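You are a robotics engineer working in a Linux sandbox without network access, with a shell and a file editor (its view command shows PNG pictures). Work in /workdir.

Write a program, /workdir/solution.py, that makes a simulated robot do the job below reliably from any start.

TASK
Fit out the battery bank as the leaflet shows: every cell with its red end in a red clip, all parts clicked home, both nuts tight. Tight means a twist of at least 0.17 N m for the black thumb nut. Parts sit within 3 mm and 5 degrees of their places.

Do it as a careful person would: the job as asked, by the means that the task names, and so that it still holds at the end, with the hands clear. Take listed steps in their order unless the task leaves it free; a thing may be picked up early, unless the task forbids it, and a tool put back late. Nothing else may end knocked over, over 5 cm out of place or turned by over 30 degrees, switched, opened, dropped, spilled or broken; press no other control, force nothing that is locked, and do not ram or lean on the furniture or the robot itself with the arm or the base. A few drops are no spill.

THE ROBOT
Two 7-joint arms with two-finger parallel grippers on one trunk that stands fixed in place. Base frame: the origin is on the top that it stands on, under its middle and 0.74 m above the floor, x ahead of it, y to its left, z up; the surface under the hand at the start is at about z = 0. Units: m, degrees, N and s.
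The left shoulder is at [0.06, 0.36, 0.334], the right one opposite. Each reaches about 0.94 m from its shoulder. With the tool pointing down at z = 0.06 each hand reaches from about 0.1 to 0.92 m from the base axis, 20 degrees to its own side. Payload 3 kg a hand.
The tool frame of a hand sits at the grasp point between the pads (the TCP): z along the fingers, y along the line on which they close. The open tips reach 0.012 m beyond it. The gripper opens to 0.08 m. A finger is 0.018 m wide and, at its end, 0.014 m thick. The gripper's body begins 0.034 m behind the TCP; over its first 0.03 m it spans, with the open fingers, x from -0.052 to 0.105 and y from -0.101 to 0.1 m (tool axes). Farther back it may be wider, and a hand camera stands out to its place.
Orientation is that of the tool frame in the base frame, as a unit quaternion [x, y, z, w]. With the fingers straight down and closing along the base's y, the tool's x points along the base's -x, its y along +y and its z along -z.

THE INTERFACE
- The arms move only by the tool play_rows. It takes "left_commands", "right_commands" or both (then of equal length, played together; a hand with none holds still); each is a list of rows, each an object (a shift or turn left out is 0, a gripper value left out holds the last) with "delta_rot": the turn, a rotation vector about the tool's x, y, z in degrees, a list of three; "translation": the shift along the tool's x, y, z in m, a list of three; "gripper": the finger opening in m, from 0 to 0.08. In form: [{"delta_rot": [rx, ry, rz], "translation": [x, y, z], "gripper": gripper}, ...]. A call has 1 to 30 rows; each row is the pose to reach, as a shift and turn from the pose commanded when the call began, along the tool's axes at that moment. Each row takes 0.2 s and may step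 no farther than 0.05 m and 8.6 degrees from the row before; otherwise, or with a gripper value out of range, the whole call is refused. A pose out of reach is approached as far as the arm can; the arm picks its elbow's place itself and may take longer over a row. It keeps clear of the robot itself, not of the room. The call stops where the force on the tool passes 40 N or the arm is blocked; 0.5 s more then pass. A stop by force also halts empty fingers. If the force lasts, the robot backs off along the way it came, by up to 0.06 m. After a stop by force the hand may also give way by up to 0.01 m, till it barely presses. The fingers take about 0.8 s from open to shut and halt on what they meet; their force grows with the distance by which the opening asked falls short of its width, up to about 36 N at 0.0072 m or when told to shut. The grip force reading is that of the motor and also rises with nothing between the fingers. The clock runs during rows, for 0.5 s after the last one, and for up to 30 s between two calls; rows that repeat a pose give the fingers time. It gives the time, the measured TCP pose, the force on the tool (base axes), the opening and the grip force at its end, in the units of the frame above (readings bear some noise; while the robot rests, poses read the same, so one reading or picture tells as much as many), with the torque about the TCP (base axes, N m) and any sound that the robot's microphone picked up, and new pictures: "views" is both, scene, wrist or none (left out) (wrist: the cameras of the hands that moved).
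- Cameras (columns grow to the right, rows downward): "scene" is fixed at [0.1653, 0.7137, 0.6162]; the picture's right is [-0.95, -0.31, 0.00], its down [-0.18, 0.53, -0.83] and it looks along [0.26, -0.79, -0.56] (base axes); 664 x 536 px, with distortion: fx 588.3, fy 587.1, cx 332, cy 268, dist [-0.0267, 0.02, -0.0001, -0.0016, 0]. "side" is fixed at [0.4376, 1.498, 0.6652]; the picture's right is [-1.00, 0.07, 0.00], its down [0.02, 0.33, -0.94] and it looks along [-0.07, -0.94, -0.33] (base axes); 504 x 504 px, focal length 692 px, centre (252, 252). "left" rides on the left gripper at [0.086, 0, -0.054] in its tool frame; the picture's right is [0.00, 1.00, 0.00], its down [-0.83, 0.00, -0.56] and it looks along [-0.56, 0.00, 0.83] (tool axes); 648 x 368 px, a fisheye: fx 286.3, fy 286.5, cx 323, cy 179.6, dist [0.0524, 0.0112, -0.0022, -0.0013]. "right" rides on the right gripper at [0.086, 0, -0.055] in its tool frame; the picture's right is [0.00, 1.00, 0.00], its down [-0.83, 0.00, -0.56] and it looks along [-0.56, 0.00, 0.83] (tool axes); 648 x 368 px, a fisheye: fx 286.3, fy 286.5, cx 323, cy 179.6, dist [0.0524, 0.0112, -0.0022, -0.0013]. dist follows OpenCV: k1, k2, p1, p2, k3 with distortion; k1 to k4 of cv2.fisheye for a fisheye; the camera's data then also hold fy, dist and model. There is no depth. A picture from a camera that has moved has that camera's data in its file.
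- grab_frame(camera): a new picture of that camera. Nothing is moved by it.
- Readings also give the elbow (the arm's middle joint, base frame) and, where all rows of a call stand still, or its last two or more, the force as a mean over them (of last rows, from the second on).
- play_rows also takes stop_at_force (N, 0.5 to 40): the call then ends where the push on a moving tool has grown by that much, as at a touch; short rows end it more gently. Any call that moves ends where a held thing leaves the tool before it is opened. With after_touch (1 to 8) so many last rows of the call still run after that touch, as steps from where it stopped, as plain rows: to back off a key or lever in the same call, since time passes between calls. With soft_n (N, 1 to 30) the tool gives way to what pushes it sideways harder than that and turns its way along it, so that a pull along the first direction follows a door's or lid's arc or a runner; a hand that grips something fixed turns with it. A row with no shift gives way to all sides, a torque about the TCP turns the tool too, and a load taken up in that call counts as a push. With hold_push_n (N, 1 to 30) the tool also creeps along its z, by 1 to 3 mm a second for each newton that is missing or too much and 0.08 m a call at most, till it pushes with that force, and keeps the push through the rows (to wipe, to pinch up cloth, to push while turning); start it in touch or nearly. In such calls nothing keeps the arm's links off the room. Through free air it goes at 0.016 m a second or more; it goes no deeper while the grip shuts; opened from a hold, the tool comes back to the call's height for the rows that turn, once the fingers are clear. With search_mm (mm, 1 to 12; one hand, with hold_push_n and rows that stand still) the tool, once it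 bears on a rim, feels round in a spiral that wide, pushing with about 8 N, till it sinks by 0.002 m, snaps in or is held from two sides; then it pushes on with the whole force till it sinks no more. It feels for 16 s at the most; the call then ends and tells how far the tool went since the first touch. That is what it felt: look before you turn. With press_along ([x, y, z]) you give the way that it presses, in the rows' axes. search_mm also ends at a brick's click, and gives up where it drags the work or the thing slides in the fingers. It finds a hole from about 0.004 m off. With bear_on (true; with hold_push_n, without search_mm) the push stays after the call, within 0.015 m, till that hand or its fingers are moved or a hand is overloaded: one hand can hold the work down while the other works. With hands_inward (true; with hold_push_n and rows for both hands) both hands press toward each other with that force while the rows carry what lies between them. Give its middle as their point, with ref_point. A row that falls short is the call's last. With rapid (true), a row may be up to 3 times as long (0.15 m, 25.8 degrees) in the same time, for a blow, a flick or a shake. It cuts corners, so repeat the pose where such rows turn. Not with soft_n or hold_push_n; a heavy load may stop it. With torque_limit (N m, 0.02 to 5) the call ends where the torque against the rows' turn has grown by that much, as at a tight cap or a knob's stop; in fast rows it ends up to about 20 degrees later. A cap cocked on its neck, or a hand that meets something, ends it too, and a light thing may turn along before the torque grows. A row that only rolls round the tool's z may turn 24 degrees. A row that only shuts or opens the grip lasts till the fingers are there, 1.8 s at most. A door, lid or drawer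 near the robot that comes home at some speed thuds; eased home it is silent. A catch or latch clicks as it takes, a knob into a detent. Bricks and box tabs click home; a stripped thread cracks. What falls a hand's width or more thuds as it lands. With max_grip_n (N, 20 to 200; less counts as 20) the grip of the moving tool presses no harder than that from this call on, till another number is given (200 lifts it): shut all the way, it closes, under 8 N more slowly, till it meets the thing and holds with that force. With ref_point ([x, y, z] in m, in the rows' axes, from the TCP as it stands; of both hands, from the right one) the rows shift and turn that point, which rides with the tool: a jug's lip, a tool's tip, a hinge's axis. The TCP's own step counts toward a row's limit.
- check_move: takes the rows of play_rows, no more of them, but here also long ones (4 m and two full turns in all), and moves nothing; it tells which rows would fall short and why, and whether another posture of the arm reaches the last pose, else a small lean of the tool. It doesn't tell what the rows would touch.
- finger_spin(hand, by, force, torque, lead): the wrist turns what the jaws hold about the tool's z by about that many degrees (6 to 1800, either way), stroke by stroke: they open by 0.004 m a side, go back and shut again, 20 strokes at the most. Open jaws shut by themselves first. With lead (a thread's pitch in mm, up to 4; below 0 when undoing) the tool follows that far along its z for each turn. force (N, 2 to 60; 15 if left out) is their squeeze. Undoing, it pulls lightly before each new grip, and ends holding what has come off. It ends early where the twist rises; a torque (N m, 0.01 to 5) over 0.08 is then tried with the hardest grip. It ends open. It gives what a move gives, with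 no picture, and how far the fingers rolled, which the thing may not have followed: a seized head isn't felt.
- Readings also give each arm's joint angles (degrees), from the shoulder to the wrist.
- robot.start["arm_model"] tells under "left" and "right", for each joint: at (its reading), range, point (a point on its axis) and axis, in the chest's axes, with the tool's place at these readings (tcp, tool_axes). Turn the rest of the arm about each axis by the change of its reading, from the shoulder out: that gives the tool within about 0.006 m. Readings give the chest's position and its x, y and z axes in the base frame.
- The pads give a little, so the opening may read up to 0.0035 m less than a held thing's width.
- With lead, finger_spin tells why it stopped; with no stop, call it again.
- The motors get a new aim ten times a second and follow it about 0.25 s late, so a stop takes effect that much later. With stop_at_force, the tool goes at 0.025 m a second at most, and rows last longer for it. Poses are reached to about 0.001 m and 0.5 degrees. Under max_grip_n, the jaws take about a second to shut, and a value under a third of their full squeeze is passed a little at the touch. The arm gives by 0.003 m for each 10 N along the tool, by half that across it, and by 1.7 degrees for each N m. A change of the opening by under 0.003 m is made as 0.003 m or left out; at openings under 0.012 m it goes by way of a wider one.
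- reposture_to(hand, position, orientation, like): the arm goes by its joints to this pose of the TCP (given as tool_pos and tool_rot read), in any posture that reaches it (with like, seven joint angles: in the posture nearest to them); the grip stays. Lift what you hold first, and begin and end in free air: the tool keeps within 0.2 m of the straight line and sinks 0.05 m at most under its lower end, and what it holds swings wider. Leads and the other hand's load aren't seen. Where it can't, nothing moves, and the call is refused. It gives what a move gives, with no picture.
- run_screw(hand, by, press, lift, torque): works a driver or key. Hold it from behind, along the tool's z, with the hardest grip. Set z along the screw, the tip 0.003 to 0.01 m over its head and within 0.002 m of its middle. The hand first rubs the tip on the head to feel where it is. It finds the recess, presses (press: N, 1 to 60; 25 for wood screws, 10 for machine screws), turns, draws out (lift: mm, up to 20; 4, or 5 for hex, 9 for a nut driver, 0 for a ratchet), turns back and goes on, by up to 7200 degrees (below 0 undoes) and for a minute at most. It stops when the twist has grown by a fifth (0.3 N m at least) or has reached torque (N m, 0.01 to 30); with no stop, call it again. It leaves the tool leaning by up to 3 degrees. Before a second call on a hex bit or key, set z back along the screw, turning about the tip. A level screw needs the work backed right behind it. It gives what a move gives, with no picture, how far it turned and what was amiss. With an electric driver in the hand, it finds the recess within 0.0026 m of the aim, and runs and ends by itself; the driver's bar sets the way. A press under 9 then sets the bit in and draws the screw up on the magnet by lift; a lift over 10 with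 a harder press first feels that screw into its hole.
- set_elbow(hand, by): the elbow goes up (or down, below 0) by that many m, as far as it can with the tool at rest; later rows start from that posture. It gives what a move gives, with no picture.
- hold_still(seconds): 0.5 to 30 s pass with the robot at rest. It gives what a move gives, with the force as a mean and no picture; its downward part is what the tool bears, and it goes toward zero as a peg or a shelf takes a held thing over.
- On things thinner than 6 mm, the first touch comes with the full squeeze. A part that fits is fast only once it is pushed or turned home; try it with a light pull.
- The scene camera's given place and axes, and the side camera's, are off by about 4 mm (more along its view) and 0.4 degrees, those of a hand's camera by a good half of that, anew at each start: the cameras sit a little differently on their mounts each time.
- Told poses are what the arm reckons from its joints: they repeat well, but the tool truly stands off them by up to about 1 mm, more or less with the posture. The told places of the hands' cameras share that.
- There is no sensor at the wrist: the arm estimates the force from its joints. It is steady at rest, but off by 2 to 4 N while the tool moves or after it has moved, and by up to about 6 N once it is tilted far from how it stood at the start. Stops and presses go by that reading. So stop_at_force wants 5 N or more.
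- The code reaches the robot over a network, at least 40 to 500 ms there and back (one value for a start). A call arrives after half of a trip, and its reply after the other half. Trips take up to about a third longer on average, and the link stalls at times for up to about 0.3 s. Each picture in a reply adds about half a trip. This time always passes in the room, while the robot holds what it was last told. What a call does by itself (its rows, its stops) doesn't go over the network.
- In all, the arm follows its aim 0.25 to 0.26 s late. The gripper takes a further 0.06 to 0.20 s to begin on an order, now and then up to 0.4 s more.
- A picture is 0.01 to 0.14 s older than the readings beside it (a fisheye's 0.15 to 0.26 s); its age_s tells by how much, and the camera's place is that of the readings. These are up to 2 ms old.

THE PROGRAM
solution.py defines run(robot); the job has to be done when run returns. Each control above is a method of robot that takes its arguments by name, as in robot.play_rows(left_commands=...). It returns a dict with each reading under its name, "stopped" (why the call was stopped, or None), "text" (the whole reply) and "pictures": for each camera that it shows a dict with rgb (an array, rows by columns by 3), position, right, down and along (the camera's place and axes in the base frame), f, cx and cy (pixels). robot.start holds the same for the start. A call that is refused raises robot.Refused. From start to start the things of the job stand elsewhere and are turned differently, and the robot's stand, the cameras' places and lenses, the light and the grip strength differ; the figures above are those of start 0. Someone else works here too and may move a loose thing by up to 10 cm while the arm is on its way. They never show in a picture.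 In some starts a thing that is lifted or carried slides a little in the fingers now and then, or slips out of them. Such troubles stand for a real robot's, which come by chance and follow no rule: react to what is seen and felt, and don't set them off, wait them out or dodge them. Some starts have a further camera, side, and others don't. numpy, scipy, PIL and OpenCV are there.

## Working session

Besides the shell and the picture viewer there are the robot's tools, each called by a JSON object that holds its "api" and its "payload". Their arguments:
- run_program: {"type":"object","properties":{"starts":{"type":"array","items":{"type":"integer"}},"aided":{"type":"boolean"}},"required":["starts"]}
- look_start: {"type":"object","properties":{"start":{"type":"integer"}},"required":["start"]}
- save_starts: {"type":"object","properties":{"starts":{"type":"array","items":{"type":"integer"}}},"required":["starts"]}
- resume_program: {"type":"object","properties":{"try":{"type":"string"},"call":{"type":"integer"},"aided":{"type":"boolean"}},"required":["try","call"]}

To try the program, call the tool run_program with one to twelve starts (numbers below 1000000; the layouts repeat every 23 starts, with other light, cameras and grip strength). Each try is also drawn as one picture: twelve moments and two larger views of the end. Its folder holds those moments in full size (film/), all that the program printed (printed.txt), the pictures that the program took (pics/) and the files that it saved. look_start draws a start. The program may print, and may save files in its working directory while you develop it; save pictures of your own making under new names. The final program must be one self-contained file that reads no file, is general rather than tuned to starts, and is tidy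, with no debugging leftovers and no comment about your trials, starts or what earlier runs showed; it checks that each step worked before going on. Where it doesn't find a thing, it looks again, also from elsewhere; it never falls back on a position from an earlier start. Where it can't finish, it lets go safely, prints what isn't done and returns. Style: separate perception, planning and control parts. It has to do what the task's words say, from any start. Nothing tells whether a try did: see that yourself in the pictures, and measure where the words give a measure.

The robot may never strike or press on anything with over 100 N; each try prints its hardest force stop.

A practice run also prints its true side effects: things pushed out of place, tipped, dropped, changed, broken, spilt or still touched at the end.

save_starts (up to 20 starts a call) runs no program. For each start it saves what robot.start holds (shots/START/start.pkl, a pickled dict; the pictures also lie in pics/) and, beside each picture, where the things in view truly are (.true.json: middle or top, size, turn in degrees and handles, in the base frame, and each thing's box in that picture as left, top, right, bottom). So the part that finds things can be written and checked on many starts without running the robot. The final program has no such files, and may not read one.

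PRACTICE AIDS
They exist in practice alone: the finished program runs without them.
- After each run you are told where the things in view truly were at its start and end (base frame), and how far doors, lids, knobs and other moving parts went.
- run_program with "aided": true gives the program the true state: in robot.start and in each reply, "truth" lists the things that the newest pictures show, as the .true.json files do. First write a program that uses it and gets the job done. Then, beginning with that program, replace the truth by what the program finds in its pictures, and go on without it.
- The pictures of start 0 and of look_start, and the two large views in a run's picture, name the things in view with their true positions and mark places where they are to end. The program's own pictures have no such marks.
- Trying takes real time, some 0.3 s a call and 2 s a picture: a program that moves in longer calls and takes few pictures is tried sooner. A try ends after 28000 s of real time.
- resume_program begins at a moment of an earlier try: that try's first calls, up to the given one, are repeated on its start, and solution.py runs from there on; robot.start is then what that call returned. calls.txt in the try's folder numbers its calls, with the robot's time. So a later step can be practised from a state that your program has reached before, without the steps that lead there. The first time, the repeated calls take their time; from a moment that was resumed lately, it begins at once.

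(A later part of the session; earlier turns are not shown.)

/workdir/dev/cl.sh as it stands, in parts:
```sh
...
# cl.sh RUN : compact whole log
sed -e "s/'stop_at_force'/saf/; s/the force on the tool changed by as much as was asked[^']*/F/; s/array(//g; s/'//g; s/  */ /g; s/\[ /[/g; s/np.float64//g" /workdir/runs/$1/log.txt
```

{"api": "run_program", "payload": {"starts": [52,217,233,265]}}

```text
start 52: the program ran to its end; ended at 1759 s after 661 calls; force stops 0; side effects: none; picture: runs/035_start52/film.png
truly, at the start (base frame, m): cell cover middle [0.493, 0.03, 0.011], turned -90.0 degrees; yellow fuse middle [0.484, -0.297, 0.023], turned 90.0 degrees; green fuse middle [0.459, -0.393, 0.005], turned 84.0 degrees; orange fuse middle [0.105, -0.135, 0.005], turned 153.0 degrees; blue fuse middle [0.287, -0.354, 0.005], turned 71.0 degrees; black relay middle [0.2, 0.085, 0.014], turned -87.0 degrees; purple relay middle [0.501, -0.192, 0.014], turned 48.0 degrees; volt meter middle [0.105, -0.034, 0.014], turned -80.0 degrees; charging module middle [0.387, -0.383, 0.015], turned -24.0 degrees; isolator link middle [0.232, -0.185, 0.016], turned -133.0 degrees; battery cell middle [0.119, 0.153, 0.011], turned -109.0 degrees; battery cell middle [0.3, 0.245, 0.018], turned 90.0 degrees; battery cell middle [0.34, 0.245, 0.018], turned -90.0 degrees; battery cell middle [0.378, 0.245, 0.018], turned -90.0 degrees; battery cell middle [0.416, 0.245, 0.018], turned 90.0 degrees; battery cell middle [0.537, 0.216, 0.011], turned 96.0 degrees
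truly, at the end (base frame, m): cell cover middle [0.343, 0.053, 0.059], turned -90.0 degrees; yellow fuse middle [0.257, 0.132, 0.032], turned 90.0 degrees; green fuse middle [0.257, 0.102, 0.032], turned 90.0 degrees; orange fuse middle [0.257, 0.072, 0.032], turned -90.0 degrees; blue fuse middle [0.257, 0.042, 0.032], turned -90.0 degrees; black relay middle [0.375, -0.086, 0.034], turned -91.0 degrees; purple relay middle [0.375, -0.135, 0.034], turned -90.0 degrees; volt meter middle [0.317, -0.11, 0.03], turned -90.0 degrees; charging module middle [0.257, -0.11, 0.031], turned -90.0 degrees; isolator link middle [0.257, -0.012, 0.036], turned -89.0 degrees; battery cell middle [0.343, 0.092, 0.029], turned -90.0 degrees; battery cell middle [0.379, 0.012, 0.028], turned -90.0 degrees; battery cell middle [0.307, 0.012, 0.029], turned -90.0 degrees; battery cell middle [0.343, 0.012, 0.029], turned -90.0 degrees; battery cell middle [0.307, 0.092, 0.029], turned -90.0 degrees; battery cell middle [0.379, 0.092, 0.029], turned -91.0 degrees
Trying again: the cover is no longer where it was.
Trying again: the right arm has no way to where it is needed.
All parts are in their places and both nuts are tight.

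start 217: the program ran to its end; ended at 1987 s after 873 calls; force stops 1, the hardest at 40 N; side effects: none; picture: runs/035_start217/film.png
truly, at the start (base frame, m): cell cover middle [0.444, -0.429, 0.011], turned -85.0 degrees; yellow fuse middle [0.123, -0.751, 0.005], turned 38.0 degrees; green fuse middle [0.085, -0.567, 0.005], turned -105.0 degrees; orange fuse middle [0.415, -0.864, 0.005], turned 27.0 degrees; blue fuse middle [0.143, -0.667, 0.005], turned 104.0 degrees; black relay middle [0.488, -0.816, 0.014], turned 156.0 degrees; purple relay middle [0.097, -0.495, 0.014], turned 115.0 degrees; volt meter middle [0.046, -0.77, 0.014], turned 67.0 degrees; charging module middle [0.435, -0.619, 0.013], turned -53.0 degrees; isolator link middle [0.273, -0.81, 0.008], turned 120.0 degrees; battery cell middle [0.139, -0.219, 0.011], turned 34.0 degrees; battery cell middle [0.25, -0.205, 0.018], turned 90.0 degrees; battery cell middle [0.29, -0.205, 0.018], turned -90.0 degrees; battery cell middle [0.328, -0.205, 0.018], turned -90.0 degrees; battery cell middle [0.366, -0.205, 0.018], turned 90.0 degrees; battery cell middle [0.443, -0.283, 0.011], turned 7.0 degrees
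truly, at the end (base frame, m): cell cover middle [0.294, -0.398, 0.059], turned -90.0 degrees; yellow fuse middle [0.207, -0.318, 0.032], turned 90.0 degrees; green fuse middle [0.207, -0.348, 0.032], turned -90.0 degrees; orange fuse middle [0.208, -0.378, 0.032], turned 90.0 degrees; blue fuse middle [0.207, -0.408, 0.032], turned -90.0 degrees; black relay middle [0.325, -0.536, 0.034], turned -89.0 degrees; purple relay middle [0.325, -0.584, 0.035], turned -90.0 degrees; volt meter middle [0.267, -0.56, 0.03], turned -90.0 degrees; charging module middle [0.207, -0.56, 0.031], turned -90.0 degrees; isolator link middle [0.207, -0.462, 0.036], turned 90.0 degrees; battery cell middle [0.329, -0.358, 0.029], turned -90.0 degrees; battery cell middle [0.257, -0.358, 0.029], turned -90.0 degrees; battery cell middle [0.33, -0.438, 0.029], turned -90.0 degrees; battery cell middle [0.293, -0.438, 0.029], turned -90.0 degrees; battery cell middle [0.293, -0.358, 0.029], turned -90.0 degrees; battery cell middle [0.257, -0.438, 0.029], turned -90.0 degrees
All parts are in their places and both nuts are tight.

start 233: the program ran to its end; ended at 2637 s after 1033 calls; force stops 3, the hardest at 40 N; side effects: none; picture: runs/035_start233/film.png
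truly, at the start (base frame, m): cell cover middle [0.515, -0.36, 0.011], turned -93.0 degrees; yellow fuse middle [0.536, -0.716, 0.005], turned -4.0 degrees; green fuse middle [0.148, -0.44, 0.005], turned -103.0 degrees; orange fuse middle [0.595, -0.668, 0.005], turned -96.0 degrees; blue fuse middle [0.298, -0.849, 0.005], turned 163.0 degrees; black relay middle [0.537, -0.553, 0.014], turned -172.0 degrees; purple relay middle [0.073, -0.582, 0.014], turned -113.0 degrees; volt meter middle [0.385, -0.766, 0.013], turned 32.0 degrees; charging module middle [0.154, -0.628, 0.015], turned 28.0 degrees; isolator link middle [0.463, -0.527, 0.008], turned -170.0 degrees; battery cell middle [0.122, -0.168, 0.011], turned -95.0 degrees; battery cell middle [0.3, -0.155, 0.018], turned 90.0 degrees; battery cell middle [0.34, -0.155, 0.018], turned -90.0 degrees; battery cell middle [0.378, -0.155, 0.018], turned -90.0 degrees; battery cell middle [0.416, -0.155, 0.018], turned 90.0 degrees; battery cell middle [0.499, -0.235, 0.01], turned 16.0 degrees
truly, at the end (base frame, m): cell cover middle [0.343, -0.348, 0.059], turned -90.0 degrees; yellow fuse middle [0.257, -0.268, 0.032], turned 90.0 degrees; green fuse middle [0.257, -0.298, 0.032], turned -90.0 degrees; orange fuse middle [0.257, -0.328, 0.032], turned -90.0 degrees; blue fuse middle [0.257, -0.358, 0.032], turned -90.0 degrees; black relay middle [0.375, -0.486, 0.034], turned -90.0 degrees; purple relay middle [0.375, -0.535, 0.035], turned -90.0 degrees; volt meter middle [0.317, -0.51, 0.03], turned -90.0 degrees; charging module middle [0.257, -0.51, 0.031], turned -90.0 degrees; isolator link middle [0.257, -0.412, 0.036], turned -90.0 degrees; battery cell middle [0.379, -0.308, 0.029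], turned -90.0 degrees; battery cell middle [0.307, -0.308, 0.029], turned -90.0 degrees; battery cell middle [0.343, -0.388, 0.029], turned -90.0 degrees; battery cell middle [0.379, -0.388, 0.028], turned -90.0 degrees; battery cell middle [0.343, -0.308, 0.028], turned -90.0 degrees; battery cell middle [0.307, -0.388, 0.029], turned -90.0 degrees
Trying again: the right arm was stopped on its way.
Trying again: the left arm was stopped on its way.
All parts are in their places and both nuts are tight.

start 265: the program ran to its end; ended at 1886 s after 761 calls; force stops 0; side effects: none; picture: runs/035_start265/film.png
truly, at the start (base frame, m): cell cover middle [0.507, -0.121, 0.011], turned -88.0 degrees; yellow fuse middle [0.1, -0.207, 0.005], turned -108.0 degrees; green fuse middle [0.591, -0.429, 0.005], turned 91.0 degrees; orange fuse middle [0.099, -0.47, 0.005], turned -20.0 degrees; blue fuse middle [0.268, -0.46, 0.005], turned 66.0 degrees; black relay middle [0.141, -0.115, 0.014], turned 159.0 degrees; purple relay middle [0.383, -0.549, 0.014], turned 51.0 degrees; volt meter middle [0.376, -0.281, 0.013], turned 0.0 degrees; charging module middle [0.414, -0.492, 0.015], turned -3.0 degrees; isolator link middle [0.51, -0.371, 0.008], turned 133.0 degrees; battery cell middle [0.082, 0.127, 0.011], turned -147.0 degrees; battery cell middle [0.3, 0.145, 0.018], turned 90.0 degrees; battery cell middle [0.34, 0.145, 0.018], turned -90.0 degrees; battery cell middle [0.378, 0.145, 0.018], turned -90.0 degrees; battery cell middle [0.416, 0.145, 0.018], turned 90.0 degrees; battery cell middle [0.498, 0.026, 0.011], turned -163.0 degrees
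truly, at the end (base frame, m): cell cover middle [0.343, -0.049, 0.059], turned -90.0 degrees; yellow fuse middle [0.257, 0.032, 0.032], turned 90.0 degrees; green fuse middle [0.257, 0.002, 0.033], turned 90.0 degrees; orange fuse middle [0.257, -0.028, 0.032], turned 90.0 degrees; blue fuse middle [0.257, -0.058, 0.032], turned -90.0 degrees; black relay middle [0.375, -0.186, 0.034], turned -90.0 degrees; purple relay middle [0.375, -0.235, 0.034], turned -90.0 degrees; volt meter middle [0.317, -0.21, 0.03], turned -90.0 degrees; charging module middle [0.257, -0.21, 0.031], turned -90.0 degrees; isolator link middle [0.257, -0.112, 0.036], turned -90.0 degrees; battery cell middle [0.379, -0.008, 0.029], turned -90.0 degrees; battery cell middle [0.306, -0.008, 0.029], turned -90.0 degrees; battery cell middle [0.379, -0.088, 0.028], turned -90.0 degrees; battery cell middle [0.343, -0.088, 0.029], turned -90.0 degrees; battery cell middle [0.343, -0.008, 0.029], turned -90.0 degrees; battery cell middle [0.307, -0.088, 0.029], turned -90.0 degrees
Trying again: the purple relay is no longer where it was.
All parts are in their places and both nuts are tight.
```

```bash
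cd /workdir; cat runs/035_start233/printed.txt; head -5 runs/035_start233/calls.txt; grep -v "s reposture_to$\|s play_rows$\|s grab_frame$" runs/035_start233/calls.txt | awk '{print $4}' | sort | uniq -c; ls runs/035_start233/pics | head -8; ls runs/035_start233/pics | wc -l; ls runs/035_start233/film
```

```text
Trying again: the right arm was stopped on its way.
Trying again: the left arm was stopped on its way.
All parts are in their places and both nuts are tight.
1 1.5 s reposture_to
2 4.4 s reposture_to
3 6.6 s reposture_to
4 9.4 s reposture_to
5 9.8 s grab_frame
      2 check_move
     36 finger_spin
000_left.json
000_left.png
000_right.json
000_right.png
000_scene.json
000_scene.png
000_side.json
000_side.png
400
00_0s.png
01_54s.png
02_142s.png
03_232s.png
04_361s.png
05_563s.png
06_861s.png
07_1067s.png
08_1324s.png
09_1655s.png
10_2146s.png
11_2637s.png
```

View /workdir/runs/035_start233/film.png

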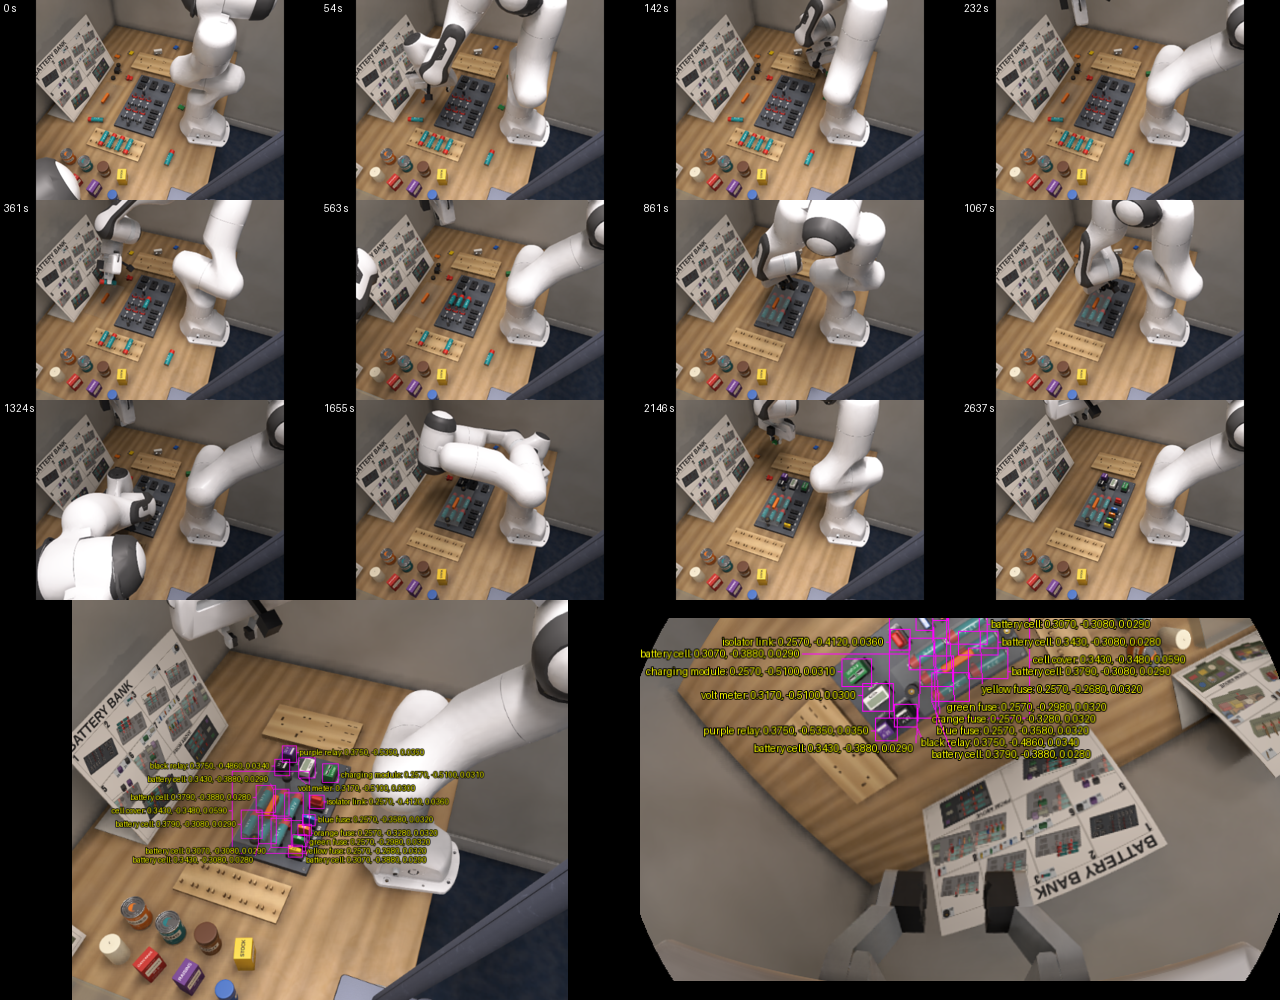

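```bash
cd /workdir; cat runs/035_start233/pics/$(ls runs/035_start233/pics | sed -n 11p); echo; ls runs/035_start233/pics | grep png | tail -n +5 | tr '\n' ' ' | sed 's/.png//g; s/_left/L/g; s/_right/R/g' | cut -c1-1500; echo; python - <<'EOF'
import re
rows=[l.split() for l in open('runs/035_start233/calls.txt')]
t0=0; out=[]
for n,t,_,name,*r in rows:
    t=float(t); c={'reposture_to':'h','play_rows':'p','grab_frame':'G','finger_spin':'S','check_move':'c'}[name]
    out.append((int(n),c,t-t0)); t0=t
s=''
for n,c,d in out:
    if n%50==1: s+='\n%d: '%n
    s+=c+('' if c=='G' and d<2 else '%.0f'%d)+' '
print(s)
EOF
```

```text
{"position": [0.2465, -0.2838, 0.5778], "right": [-0.1674, 0.9811, -0.0974], "down": [0.9855, 0.1693, 0.0117], "along": [0.0279, -0.0941, -0.9952], "f": 286.3, "cx": 323.0, "cy": 179.6, "fy": 286.5, "dist": [0.0524, 0.0112, -0.0022, -0.0013], "model": "fisheye", "age_s": 0.232}
006L 009R 014L 016L 019L 022L 029R 032R 034R 037R 040R 042R 045R 047R 050R 052R 055R 057R 061R 066R 078R 080R 083R 085R 087R 090R 092R 096R 1002R 1011R 1015L 1026L 1031L 1032L 1035L 1036L 1037L 1038L 1039L 1042L 1043L 1044L 1045L 104R 1050R 1053R 1055R 1059R 1066R 1071L 1083L 1086R 1096R 1101R 117R 119R 122R 125R 131L 138L 144L 147L 154R 161R 167R 173L 182L 185R 202R 204R 206R 210R 222R 225L 233L 240R 252R 255L 264L 269L 272L 279R 286R 291R 294R 301L 308L 314L 317L 321L 327L 333L 336L 339L 346L 351L 352L 353L 355L 356L 357L 358L 359L 361L 367R 373R 379R 381R 385R 393R 397R 529R 531R 533R 537R 543R 598L 604R 607R 609R 612R 618R 623L 632L 635R 645R 650R 653R 655R 657R 660R 667R 669L 680L 685R 687R 690R 693R 698L 705L 707R 723R 728R 730R 732R 734R 738R 745R 749L 758L 761R 774R 779R 781R 783R 785R 789R 795R 799L 807L 810R 826R 831R 833R 835R 838R 842R 848R 852L 861L 866L 872R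 874R 876R 880R 888R 893L 904L 909L 914R 917R 920R 924R 930R 937L 947L 952L 957R 961R 963R 967R 980R 982R 985R 993L 998L 


1: h2 h3 h2 h3 G h3 G h3 h3 h2 G h2 G h3 G h4 G h2 h3 h3 h1 h2 G h3 G h4 G h4 G h6 G h2 G h2 G h2 G h2 G h3 G h15 G h4 G h3 h2 G h8 h2 
51: c0 G p3 p2 p4 p6 p2 p2 h2 h2 G h4 G h3 G h3 G h3 G h3 G h4 G h2 h2 G p6 h3 h3 h3 h2 c0 G p3 p2 p6 p6 p4 p4 p2 h3 h3 G h4 G h3 G h4 h2 G 
101: h4 p2 h3 h3 G p4 p2 p3 h3 h2 G p2 p4 p1 p2 G h4 h2 G h5 h2 h2 p1 h3 G p4 p1 p3 h2 h2 G h6 h3 h3 h1 G p2 h3 h5 h2 h1 G p3 p2 p1 p2 h3 h2 h2 G 
151: h5 G p3 p2 p2 p2 h2 h3 h5 h4 h2 h2 h2 p1 h2 G h3 G h2 G p5 h2 G p4 p2 p3 h3 h3 h2 h2 h2 G p2 h3 G p3 p1 p1 p2 h6 h3 G p2 h3 h4 h2 h2 h1 G p3 
201: p1 p1 p2 h2 h2 h3 h4 h4 G h3 h2 G p3 p1 p1 p2 h3 h2 h3 G p3 p4 p2 p2 G h4 G h5 h2 h2 h2 p1 h3 G p4 p1 p3 h3 h2 G p3 p4 p2 p2 G h3 h2 G h5 p2 
251: h3 h3 h3 G p3 p2 p3 h2 h5 h1 G p3 p4 p2 p2 G h3 h2 G p5 h3 h3 G p4 p2 p3 h4 h2 G p3 p4 p2 p2 G h3 h2 G p5 h2 G p4 p2 p3 h2 h2 G p3 p4 p2 p2 
301: G G G h4 G G G G G h3 G h7 h3 p2 h3 G p4 p2 p3 h2 h2 G p2 p4 p2 p1 p2 G h3 G p5 h2 G p4 p1 p3 h3 h2 h3 h3 G p3 p2 p2 G p2 p2 p12 p2 p2 
351: p2 p2 h1 p2 p1 p1 p4 S9 p4 S9 p4 p1 p2 h3 h2 p2 p1 p1 p4 S8 p4 S8 p3 p1 p2 h3 h2 p2 p1 p2 p4 S9 p4 S9 p4 p1 p2 h2 h2 h2 p2 p1 p1 p4 S9 p4 S9 p3 p1 p2 
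401: h4 h2 p2 p1 p1 p4 S9 p4 S9 p3 p1 p2 h3 h2 p2 p1 p1 p4 S9 p4 S9 p4 p1 p2 h2 h2 p2 p1 p1 p4 S8 p4 S9 p4 p1 p2 h3 h2 p2 p1 p1 p4 S9 p4 S9 p3 p1 p2 h3 h2 
451: p2 p1 p2 p4 S19 p3 p1 p2 h3 h3 p2 p1 p2 p4 S27 p1 p2 G h4 G h6 G p4 h2 h1 G p4 p2 p3 h3 h3 G p2 p2 p1 p2 h5 p1 h2 h3 h2 p2 p1 p2 p3 S9 p4 S10 p4 S9 
501: p5 S9 p4 S9 p5 S9 p4 S9 p5 S9 p5 S9 p4 S10 p5 S9 p4 S9 p5 S9 p4 S9 p4 S9 p5 S10 p4 S19 p4 S14 p1 p2 G h3 h2 h3 h2 h3 G h5 h2 G h4 G p8 h2 G p4 p2 p3 
551: h4 h2 G p3 h2 h4 G p3 p1 p1 p2 h4 h3 h3 G h3 h2 G p3 p1 p1 p3 h2 h4 h2 h2 h3 G p3 p3 p2 p2 G h3 h2 G h4 G h3 G p6 h3 G p4 p2 p3 h4 h4 G h5 
601: G p3 p2 p2 p2 h4 h4 h4 p1 h3 G h4 h3 h2 h2 G h3 G h5 h2 G h3 h2 G h7 p2 h3 h2 G p4 p2 p3 h3 h3 G h5 G p3 p2 p1 p2 h2 h2 h3 h3 h2 h3 h3 h2 h2 
651: G p3 p4 p1 p2 G h4 G h5 G h3 G p7 h1 h2 G p4 p2 p3 h5 h2 G p2 h2 h3 G p3 p2 p1 p2 h4 h3 h3 G p2 h3 G p3 p2 p1 p2 h2 h4 h2 h2 h2 h2 h2 G p3 
701: p3 p1 p2 G h4 G h4 G h5 G p8 h5 G p4 p2 p3 h6 h2 G p2 h2 h4 G p3 p2 p2 p2 h4 h3 h4 G p2 h4 G p3 p2 p1 p2 h2 h2 h2 h4 h2 h1 h2 h2 G p3 p4 p1 
751: p2 G h4 G h4 G h4 G p6 h2 h2 G p4 p2 p3 h3 h4 G p2 h3 h2 G p3 p1 p2 p2 h2 h2 h2 h4 G p3 p4 p1 p2 G h5 h3 h2 h2 h3 G h5 G h4 G p4 h2 h2 G 
801: p4 p2 p3 h4 h2 h2 G h4 h3 h2 h1 G p3 p1 p2 p2 h2 h2 h3 h2 h3 h1 G p3 p4 p1 p2 G h4 h2 h2 h2 G h4 h2 G h3 h3 G p4 h4 h4 G p4 p2 p3 h3 h3 G h4 
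851: h3 h2 h2 h2 h2 G p3 p1 p1 p2 h2 h2 h3 h2 G p3 p4 p1 p2 G h5 h3 h2 h3 G h3 h2 h1 G h4 G p8 h3 h3 G p4 p2 p3 h6 h3 h2 h1 p5 p2 p2 h2 h2 G h3 G 
901: h3 h2 G h7 h2 p2 h3 h3 h4 G p4 p2 p3 h10 G p2 h2 h3 G p3 p2 p1 p2 h3 h3 h4 h3 G p2 h3 h2 G p3 p1 p1 p2 h2 h2 h1 h3 h2 G p3 p4 p2 p2 G G h3 h2 
951: G G G G G h3 h2 G G G G h4 h2 h2 h3 G h4 G h5 G p8 h2 h2 G p4 p2 p3 h6 h2 h2 G p2 h5 h5 h1 G p3 p2 p1 p2 h3 h2 h4 h2 h4 h3 G p2 h4 G 
1001: p3 p1 p1 p2 h2 h3 h6 h7 h2 G p2 p4 p2 p2 G h4 h3 
```

```bash
cd /workdir; for d in runs/029_* runs/030_* runs/028_*; do grep -H -B4 -A2 "KNOCK" $d/log.txt | sed 's#runs/##; s#/log.txt##' | cut -c1-260; done | head -90
```

```text
029_start73-last look yellow fuse view 77 [-1.1  0.5  0.1] q 0.68 
029_start73-  #78 191 play r {'stop_at_force': 7, 'n': 5, 'd': array([ -3. , -34.3,  16.8])} p [-129.7 -156.9   38.1] f [ 2.3  2.  -1.3] w 79.9  
029_start73-  #79 192 play r {'stop_at_force': 6, 'n': 7, 'd': array([ 1.8, -2.9, 10.6])} p [-129.6 -156.6   33.3] f [2.2 1.5 2.2] w 79.9  {'stopped': 'the force on the tool changed by as much as was asked; the commanded p'}
029_start73-  #80 198 play r {'stop_at_force': 25, 'n': 24, 'd': array([-18.3,  63. ,  17.9])} p [-126.  -210.6   32.7] f [ 2.7  1.7 -0.8] w 79.9  {'stopped': 'the force on the tool passed its limit at 40 N (the readings are from '}
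029_start73:KNOCK []
029_start73-  #81 200 play r {'stop_at_force': 25, 'n': 10, 'd': array([-2.4, 13.1,  4.4])} p [-123.6 -224.5   33.1] f [0.6 2.9 2.6] w 79.9  
029_start73-  #82 202 play r {'n': 5, 'd': array([  0.8,  34.8, -21.9])} p [-108.1 -250.4   59.9] f [ 1.1 -0.1 -0.7] w 79.9  
--
029_start73-last look yellow fuse view 102 [-1.1  0.6  0.1] q 0.82 
029_start73-  #103 247 play r {'stop_at_force': 7, 'n': 6, 'd': array([-1.5, -0.2, 44.3])} p [-148.6 -222.1   30.5] f [1.1 0.8 0.9] w 79.9  
029_start73-  #104 249 play r {'stop_at_force': 6, 'n': 7, 'd': array([ 0.1, -0.7, 11.7])} p [-149.1 -222.1   25.3] f [0.4 0.5 1.1] w 79.9  {'stopped': 'the force on the tool changed by as much as was asked; the commanded p'}
029_start73-  #105 252 play r {'stop_at_force': 25, 'n': 27, 'd': array([ 5.4, 79.5,  7.6])} p [-150.3 -234.8   24.3] f [1.6 0.8 0.9] w 79.9  {'stopped': 'the force on the tool passed its limit at 40 N (the readings are from '}
029_start73:KNOCK []
029_start73-  #106 255 play r {'stop_at_force': 25, 'n': 26, 'd': array([ 5.4, 79.6,  5.3])} p [-151.8 -251.3   24.6] f [0.2 1.8 0.5] w 79.9  {'stopped': 'the force on the tool passed its limit at 40 N (the readings are from '}
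029_start73:KNOCK []
029_start73-  #107 261 play r {'stop_at_force': 25, 'n': 26, 'd': array([ 5.5, 79.6,  6.3])} p [-159.2 -328.7   24.2] f [1.2 4.2 9.9] w 79.9  
029_start73-  #108 265 play r {'stop_at_force': 25, 'n': 27, 'd': array([ 5.2, 77.4,  5.4])} p [-163.  -357.    23.8] f [ 2.  -0.7  2.8] w 79.9  {'stopped': 'the force on the tool passed its limit at 40 N (the readings are from '}
029_start73:KNOCK []
029_start73-  #109 268 play r {'stop_at_force': 25, 'n': 27, 'd': array([ 7.4, 76. ,  3.7])} p [-163.2 -368.5   23.7] f [0.  2.5 9.4] w 79.9  {'stopped': 'the force on the tool passed its limit at 40 N (the readings are from '}
029_start73:KNOCK []
029_start73-  #110 272 play r {'stop_at_force': 25, 'n': 23, 'd': array([ 5.8, 64.6,  3.3])} p [-165.7 -390.6   23.8] f [1.5 2.6 5.4] w 79.9  {'stopped': 'the force on the tool passed its limit at 40 N (the readings are from '}
029_start73:KNOCK []
029_start73-  #111 275 play r {'n': 6, 'd': array([  2. ,  -1.2, -51.5])} p [-162.2 -388.4   75.3] f [ 1.9 -0.2 -0.2] w 79.9  
029_start73-  #112 278 repo r  p [-133.8 -379.7   94.2] f [-0.1  0.9 -1.2] w 79.9 [ 33  32 -82 155  38  53  24] 
030_start24-last look isolator link view 55 [ 0.3 -0.4 -0. ] q 0.75 
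030_start24-  #56 116 play r {'stop_at_force': 7, 'n': 7, 'd': array([ 2.3,  1.4, 46.1])} p [-149.6 -358.    37.6] f [-0.9  0.4 -1. ] w 0.0  
030_start24-  #57 118 play r {'stop_at_force': 6, 'n': 7, 'd': array([-5.4, -3.6,  9.1])} p [-150.2 -357.3   32.1] f [-1.9 -0.8  0.7] w 0.0  {'stopped': 'the force on the tool changed by as much as was asked; the commanded p'}
030_start24-  #58 121 play r {'stop_at_force': 25, 'n': 27, 'd': array([ 12.6, -75.7, -22.5])} p [-142.  -376.9   31.8] f [1.7 1.2 2.6] w 0.0  {'stopped': 'the force on the tool changed by as much as was asked; the commanded p'}
030_start24:KNOCK []
030_start24-  #59 128 play r {'stop_at_force': 25, 'n': 27, 'd': array([ 13.5, -75.7, -22.1])} p [-117.4 -452.8   28. ] f [-2.9  1.  -0.8] w 0.0  
030_start24-  #60 130 play r {'stop_at_force': 25, 'n': 10, 'd': array([ 0.8, -5.8, -4.8])} p [-113.4 -457.8   30.2] f [-1.8 -0.1 -0.6] w 0.0  
--
030_start24-last look isolator link view 105 [-1.3 -0.   0.2] q 0.41 
030_start24-  #106 225 play r {'stop_at_force': 7, 'n': 5, 'd': array([-32.7,  -5.2,  21.6])} p [-127.8 -380.4   30.8] f [-1.1 -1.   0.3] w 0.0  
030_start24-  #107 227 play r {'stop_at_force': 6, 'n': 6, 'd': array([-1.9, -0.3, 10.3])} p [-128.2 -380.4   29.2] f [ 0.  -0.7  0.7] w 0.0  {'stopped': 'the force on the tool changed by as much as was asked; the commanded p'}
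030_start24-  #108 229 play r {'stop_at_force': 25, 'n': 26, 'd': array([13.6, 74.7,  3. ])} p [-128.3 -381.8   29.4] f [0.1 0.4 2.1] w 0.2  {'stopped': 'the force on the tool passed its limit at 40 N (the readings are from '}
030_start24:KNOCK []
030_start24-  #109 232 play r {'stop_at_force': 25, 'n': 26, 'd': array([14.7, 73.2,  2.8])} p [-125.3 -392.5   29. ] f [-1.7 -0.3  1.1] w 0.0  {'stopped': 'the force on the tool passed its limit at 40 N (the readings are from '}
030_start24:KNOCK []
030_start24-  #110 235 play r {'stop_at_force': 25, 'n': 23, 'd': array([13.1, 62.3,  2.1])} p [-121.3 -401.4   29. ] f [-0.4  0.3  0.4] w 0.0  {'stopped': 'the force on the tool passed its limit at 40 N (the readings are from '}
030_start24:KNOCK []
030_start24-  #111 240 play r {'stop_at_force': 25, 'n': 21, 'd': array([10.6, 52.8,  2.7])} p [-102.8 -450.4   28.6] f [-4.8  3.4 10.4] w 0.2  
030_start24-  #112 242 play r {'n': 6, 'd': array([ 31.3,   3.5, -27.9])} p [ -73.3 -449.9   56.2] f [-1.1 -0.5 -0.2] w 0.0  
030_start31-  #443 1255 play r {'stop_at_force': 7, 'n': 5, 'd': array([-28.5,  13.3,  20.7])} p [-143.6 -119.1   46. ] f [ 2.3  1.7 -0.3] w 0.0  
030_start31-  #444 1257 play r {'stop_at_force': 6, 'n': 7, 'd': array([-1.7, -0.5, 11.4])} p [-144.1 -118.6   40.8] f [0. 0. 1.] w 0.0  {'stopped': 'the force on the tool changed by as much as was asked; the commanded p'}
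030_start31-  #445 1263 play r {'stop_at_force': 25, 'n': 27, 'd': array([29.4, 74.3,  4.1])} p [-151.6 -196.    40.6] f [ 1.   6.3 14.9] w 0.0  
030_start31-  #446 1267 play r {'stop_at_force': 25, 'n': 27, 'd': array([28.7, 72.2,  2. ])} p [-155.7 -228.9   40.7] f [-1.2  1.  10.3] w 0.0  {'stopped': 'the force on the tool changed by as much as was asked; the commanded p'}
030_start31:KNOCK []
030_start31-  #447 1270 play r {'stop_at_force': 25, 'n': 27, 'd': array([31.4, 73.5,  3.8])} p [-154.4 -244.5   40.5] f [-1.5  2.   4.1] w 0.9  {'stopped': 'the force on the tool passed its limit at 40 N (the readings are from '}
030_start31:KNOCK []
030_start31-  #448 1276 play r {'stop_at_force': 25, 'n': 26, 'd': array([28.9, 74.5,  3.8])} p [-162.3 -323.9   40.7] f [ 1.6  5.9 13.2] w 0.0  
030_start31-  #449 1278 play r {'stop_at_force': 25, 'n': 8, 'd': array([2.1, 5.3, 0.1])} p [-162.4 -330.    40.7] f [ 1.8  4.8 12. ] w 0.0  
028_start57-last look blue fuse view 696 [-0.1 -0.7  0.1] q 0.84 err [ 0.7 -0.8 -0.4] tilt 90/90
028_start57-  #697 1691 play l {'stop_at_force': 7, 'n': 7, 'd': array([-0.8, -0.4, 45. ])} p [  61.4 -237.2   27.4] f [-1.2 -0.5  0.3] w 0.0  
028_start57-  #698 1693 play l {'stop_at_force': 6, 'n': 7, 'd': array([-0.1,  0.9, 11.1])} p [  61.6 -237.5   22.5] f [-0.9 -1.3  1.1] w 0.0  {'stopped': 'the force on the tool changed by as much as was asked; the commanded p'}
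028_start57-  #699 1697 play l {'stop_at_force': 25, 'n': 27, 'd': array([33.7, 72.5, -3.2])} p [  91.1 -221.9   22.5] f [ 0.4 -2.2  0.2] w 0.0  {'stopped': 'the force on the tool passed its limit at 40 N (the readings are from '}
028_start57:KNOCK ['cover', 'black relay', 'purple relay']
028_start57-  #700 1702 play l {'stop_at_force': 25, 'n': 24, 'd': array([29.3, 59.9, -2.2])} p [ 148.3 -187.4   22.3] f [-4.2 -1.4  6.4] w 0.0  
028_start57-  #701 1704 play l {'n': 6, 'd': array([ -0.1,  -0.1, -52. ])} p [ 151.8 -185.9   72.6] f [-0.4 -2.5  1.4] w 0.0  
```

```bash
cd /workdir; python - <<'EOF'
from PIL import Image
d='runs/035_start233/pics/'
import os
names=['057_right','061_right','085_right','087_right','090_right','161_right','167_right','173_left','607_right','609_right','612_right','618_right']
names=[n for n in names if os.path.exists(d+n+'.png')]
W=Image.new('RGB',(648*2,368*2))
print(names)
EOF
ls runs/035_start233/pics | grep png | sort -n | sed -n 18,48p | tr '\n' ' '; cat src/48_tips.py
```

```text
['057_right', '061_right', '085_right', '087_right', '090_right', '161_right', '167_right', '173_left', '607_right', '609_right', '612_right', '618_right']
047_right.png 050_right.png 052_right.png 055_right.png 057_right.png 061_right.png 066_right.png 078_right.png 080_right.png 083_right.png 085_right.png 087_right.png 090_right.png 092_right.png 096_right.png 104_right.png 117_right.png 119_right.png 122_right.png 125_right.png 131_left.png 138_left.png 144_left.png 147_left.png 154_right.png 161_right.png 167_right.png 173_left.png 182_left.png 185_right.png 202_right.png 

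# ======================================================================================
# Planning: drawing a part into the open with a fingertip, and setting a part down
# ======================================================================================

def top_of(thing, aside=np.zeros(3)):
    """The point of a part's upper side that lies over its middle, or this far beside it."""
    over = thing.spot + aside + EZ * 0.1
    return over - EZ * min(ray_depths(over, -EZ[None], np.array(thing.boxes(["body"])), np.zeros((0, 4))).min(), 0.2)


def touch_points(thing):
    """Where a fingertip may press on a part: over its middle, or on a level top not too near the rim."""
    ring = np.array([turn(EZ, angle)[:3, 0] for angle in range(0, 360, 30)])
    middle = top_of(thing)
    return np.array([middle] + [middle + aside for aside in np.r_[ring * 0.004, ring * 0.007, ring * 0.01]
                                if all(abs(top_of(thing, aside + 0.0035 * side)[2] - middle[2]) < 0.001 for side in ring)])


def fingertip_frames(points, draws):
    """Tool frames that have the lowest part of a fingertip at one of the points; with their openings and costs.

    Each draw is a yaw, a pitch and a roll (degrees), whether the hand is open, and the number of a point.
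    """
    pitch, roll = np.round(np.clip(draws[:, 1:3], (-64, -36), (64, 36)).T / 4) * 4
    tools = np.tile(np.eye(4), (len(draws), 1, 1))
    tools[:, :3, :3] = Rotation.from_euler("ZYX", np.c_[draws[:, 0], 180 + pitch, roll], degrees=True).as_matrix()
    openings, chosen = FULL_OPENING * (roll != 0) * draws[:, 3], points[draws[:, 4].astype(int)]
    corners = np.c_[np.sign(tools[:, 2, :2].round(6)) * np.c_[np.full(len(draws), 0.009), 0.014 + openings / 2],
                    np.full(len(draws), -FINGER_REACH)]
    tools[:, :3, 3] = chosen + np.einsum("nij,nj->ni", tools[:, :3, :3], corners)
    return tools, openings, lean_of(tools) / 15 + 1.5 * (openings > 0) + 150 * np.linalg.norm(chosen - points[0], axis=1)


def fingertip_draws(count, points, random):
    """Random ways to hold a fingertip to a part; some are nearly upright and on its middle."""
    wild = np.arange(count) > count / 8
    leans = random.uniform(-1, 1, (count, 2)) * (64, 36) * np.where(wild, 1, 0.2)[:, None]
    return np.c_[random.uniform(0, 360, count), leans, random.random(count) < 0.6, random.integers(len(points), size=count) * wild]


def touches_on(planner, thing, margin, random, count=24):
    """Holds that set a fingertip on top of a part, best first; each round also tries near the roomiest of the last."""
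    points, found, roomiest = touch_points(thing), [], np.zeros((0, 5))
    spaces = [planner.spaces[hand].guarded(margin) for hand in HANDS]
    slants = [EZ * 0.028 + turn(EZ, angle)[:3, 0] * 0.03 for angle in range(0, 360, 60)]
    for _ in range(6):
        near = np.repeat(roomiest, 6, 0)
        draws = np.r_[fingertip_draws(4000, points, random), near + random.normal(size=near.shape) * (7, 5, 4, 0, 0)]
        tools, openings, costs = fingertip_frames(points, draws)
        room = np.array([space.hand_room(tools, hand_boxes(openings), 0.02) for space in spaces])
        roomiest = draws[np.argsort(0.008 * random.random(len(draws)) - np.minimum(room.max(0), 0.002))[:150]]
        costs = np.where(room > 0.001, costs + 400 * np.maximum(0.005 - room, 0) + 40 * (0.02 - room), np.inf)
        for side, k in zip(*np.unravel_index(np.argsort(costs, axis=None)[:np.isfinite(costs).sum()], costs.shape)):
            hold = Hold(HANDS[side], None, 0.0, costs[side, k], tools[k], openings[k],
                        [unit(EZ * up - tools[k, :3, 2]) * planner.HOVER for up in (0, 1, 100)] + slants)
            cost = hold.family not in planner.barred and planner.find_path(spaces[side], hold)
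            if cost and planner.spaces[hold.hand].room(hold.path[0], hand_boxes(hold.opening))[0] > 0.005:
                hold.cost += 0.4 * cost
                found.append(hold)
                if len(found) == count:
                    return sorted(found, key=lambda hold: hold.cost)
    return sorted(found, key=lambda hold: hold.cost)


def stroke_frames(hold, stroke):
    """Tool frames along a level stroke from a hold and up from its end."""
    level = np.linspace(0 * stroke, stroke, int(np.linalg.norm(stroke) / 0.012) + 2)
    return np.array([moved(hold.tool, offset) for offset in (*level, stroke + hold.way / 2, stroke + hold.way)])


def can_stroke(planner, hold, stroke, margin):
    """Whether the arm has room to make a stroke from a hold and to lift off."""
    space, tools, load = planner.spaces[hold.hand].guarded(margin), stroke_frames(hold, stroke), hand_boxes(hold.opening)
    return space.hand_room(tools, load, 0.002).min() > 0.001 and planner.paths_along(space, hold.path[-1:], tools, load)[1].any()


def axis_distances(models, spots):
    """How far each spot is from the axis of each hand's arm."""
    return {hand: np.linalg.norm((spots - model.shoulder)[..., :2], axis=-1) for hand, model in models.items()}


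def crampedness(planner, boxes, frames, needed=()):
    """For a part's boxes carried by each frame: its gap to other things, and how badly a hand, or all needed, get at it."""
    movers = placed(boxes, frames)
    spots = movers[:, 0, 3]
    gaps = least_gaps(movers, planner.boxes, 0.05)
    tall = point_gaps(spots * [1, 1, 0] + EZ * 0.07, planner.alone["right"].tall).min(1)
    away = axis_distances(planner.models, spots)
    near = np.min(list(away.values()), 0)
    far = np.max([near] + [away[hand] for hand in needed], 0)
    return gaps, (3 * np.maximum(1 - gaps / 0.026, 0) + 0.5 * (1 - gaps / 0.05) + 4 * np.maximum(1 - tall / 0.135, 0)
                  + 12 * np.maximum(1 - near / 0.31, 0) + 12 * np.maximum(far / 0.68 - 1, 0))


def strokes_for(planner, thing):
    """Unlike strokes along which a part is free to slide, best first, each with how much less cramped it leaves the part."""
    lengths = np.r_[0, 3, 7, 12:220:8] * MM
    bearings = np.radians(np.arange(0, 360, 5))
    strokes = np.c_[np.cos(bearings), np.sin(bearings), 0 * bearings][:, None] * lengths[:, None]
    frames = np.array([frame(stroke) for stroke in strokes.reshape(-1, 3)])
    gaps, cramped = (v.reshape(strokes.shape[:2]) for v in crampedness(planner, np.array(thing.boxes(["body"])), frames))
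    free = np.logical_and.accumulate(gaps > min(gaps[0, 0], 0.003) - 0.0015, 1) & (lengths > 0.01)
    near = np.min(list(axis_distances(planner.models, thing.spot + strokes).values()), 0)
    free &= near > min(near[0, 0] - 0.001, 0.23)
    if thing.kind is CELL:
        free &= np.abs(unit(strokes) @ thing.pose[:3, 1]) > 0.99
    strokes, gains, found = strokes[free], cramped[0, 0] - cramped[free], []
    for k in np.argsort(np.linalg.norm(strokes, axis=1) / 0.15 - gains):
        if len(found) < 200 and all(np.linalg.norm(strokes[k] - other) > 0.25 * np.linalg.norm(strokes[k]) for other, _ in found):
            found.append((strokes[k], gains[k]))
    return found


def drag_of(planner, thing, random):
    """A hold and a stroke that draw a part over the bench to where it can be grasped, or else some way toward there."""
    strokes, options = strokes_for(planner, thing), [(0.3, None)]
    for margin in GUARD_MARGINS if strokes else ():
        if max(gain for gain, _ in options) > (0.3 if margin < 0 else 9):
            break
        touches, found = touches_on(planner, thing, margin, random), []
        for stroke, gain in strokes if touches else ():
            picks = planner.picks(moved(thing.pose, stroke))
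            hold = (picks or not found) and next((hold for hold in touches if can_stroke(planner, hold, stroke, margin)), None)
            planner.misses.clear()
            if hold and planner.plan(picks)[0]:
                return hold, stroke
            if hold:
                found.append((gain * (0.7 + 25 * margin) + 9 * any(map(planner.reaches, picks)), (hold, stroke)))
            if len(found) == 12:
                break
        options += found
    return max(options, key=lambda option: option[0])[1]


def rest_for(planner, held, board, random):
    """A hold at which a hand sets what it has on an open part of the bench, from where it gets to its place if can be."""
    shape, ahead = planner.kind.shape, held.grasp[:3, 2]
    under = max(shape.rests, key=lambda direction: direction @ ahead)
    lying = turn(EY, 180) @ inv(aimed((0, 0, 0), under if under @ ahead > 0.8 else ahead, held.grasp[:3, 1]))
    lying[2, 3] = max(-shape.lowest(lying), 0.0015 - floor_gaps(placed(hand_boxes(held.width), (lying @ held.grasp)[None]))[0])
    spots = np.c_[random.uniform(*np.transpose(WORK_AREA) * MM, (2000, 2)), np.zeros(2000)]
    poses = np.array([board @ frame(spot) @ turn(EZ, 15 * random.integers(24)) @ lying for spot in spots])
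    seaters = [hand for hand in HANDS if planner.reached_seats(hand)]
    gaps, cramped = crampedness(planner, np.array(shape.boxes(np.eye(4))), poses, [held.hand] + seaters * (len(seaters) == 1))
    found, opening = [], min(held.width + 0.012, FULL_OPENING)
    for k in np.argsort(cramped + 9 * (gaps < 0.004))[:150]:
        hold = Hold(held.hand, held.grasp, held.width, 0, poses[k] @ held.grasp, opening, (EZ * 0.06,))
        if (len(found) < 8 and gaps[k] > 0.004 and hold.family not in planner.barred
                and planner.find_path(planner.spaces[held.hand], hold)):
            if planner.has_plan(poses[k]):
                return hold
            found.append(hold)
    return found[0] if found else None
```

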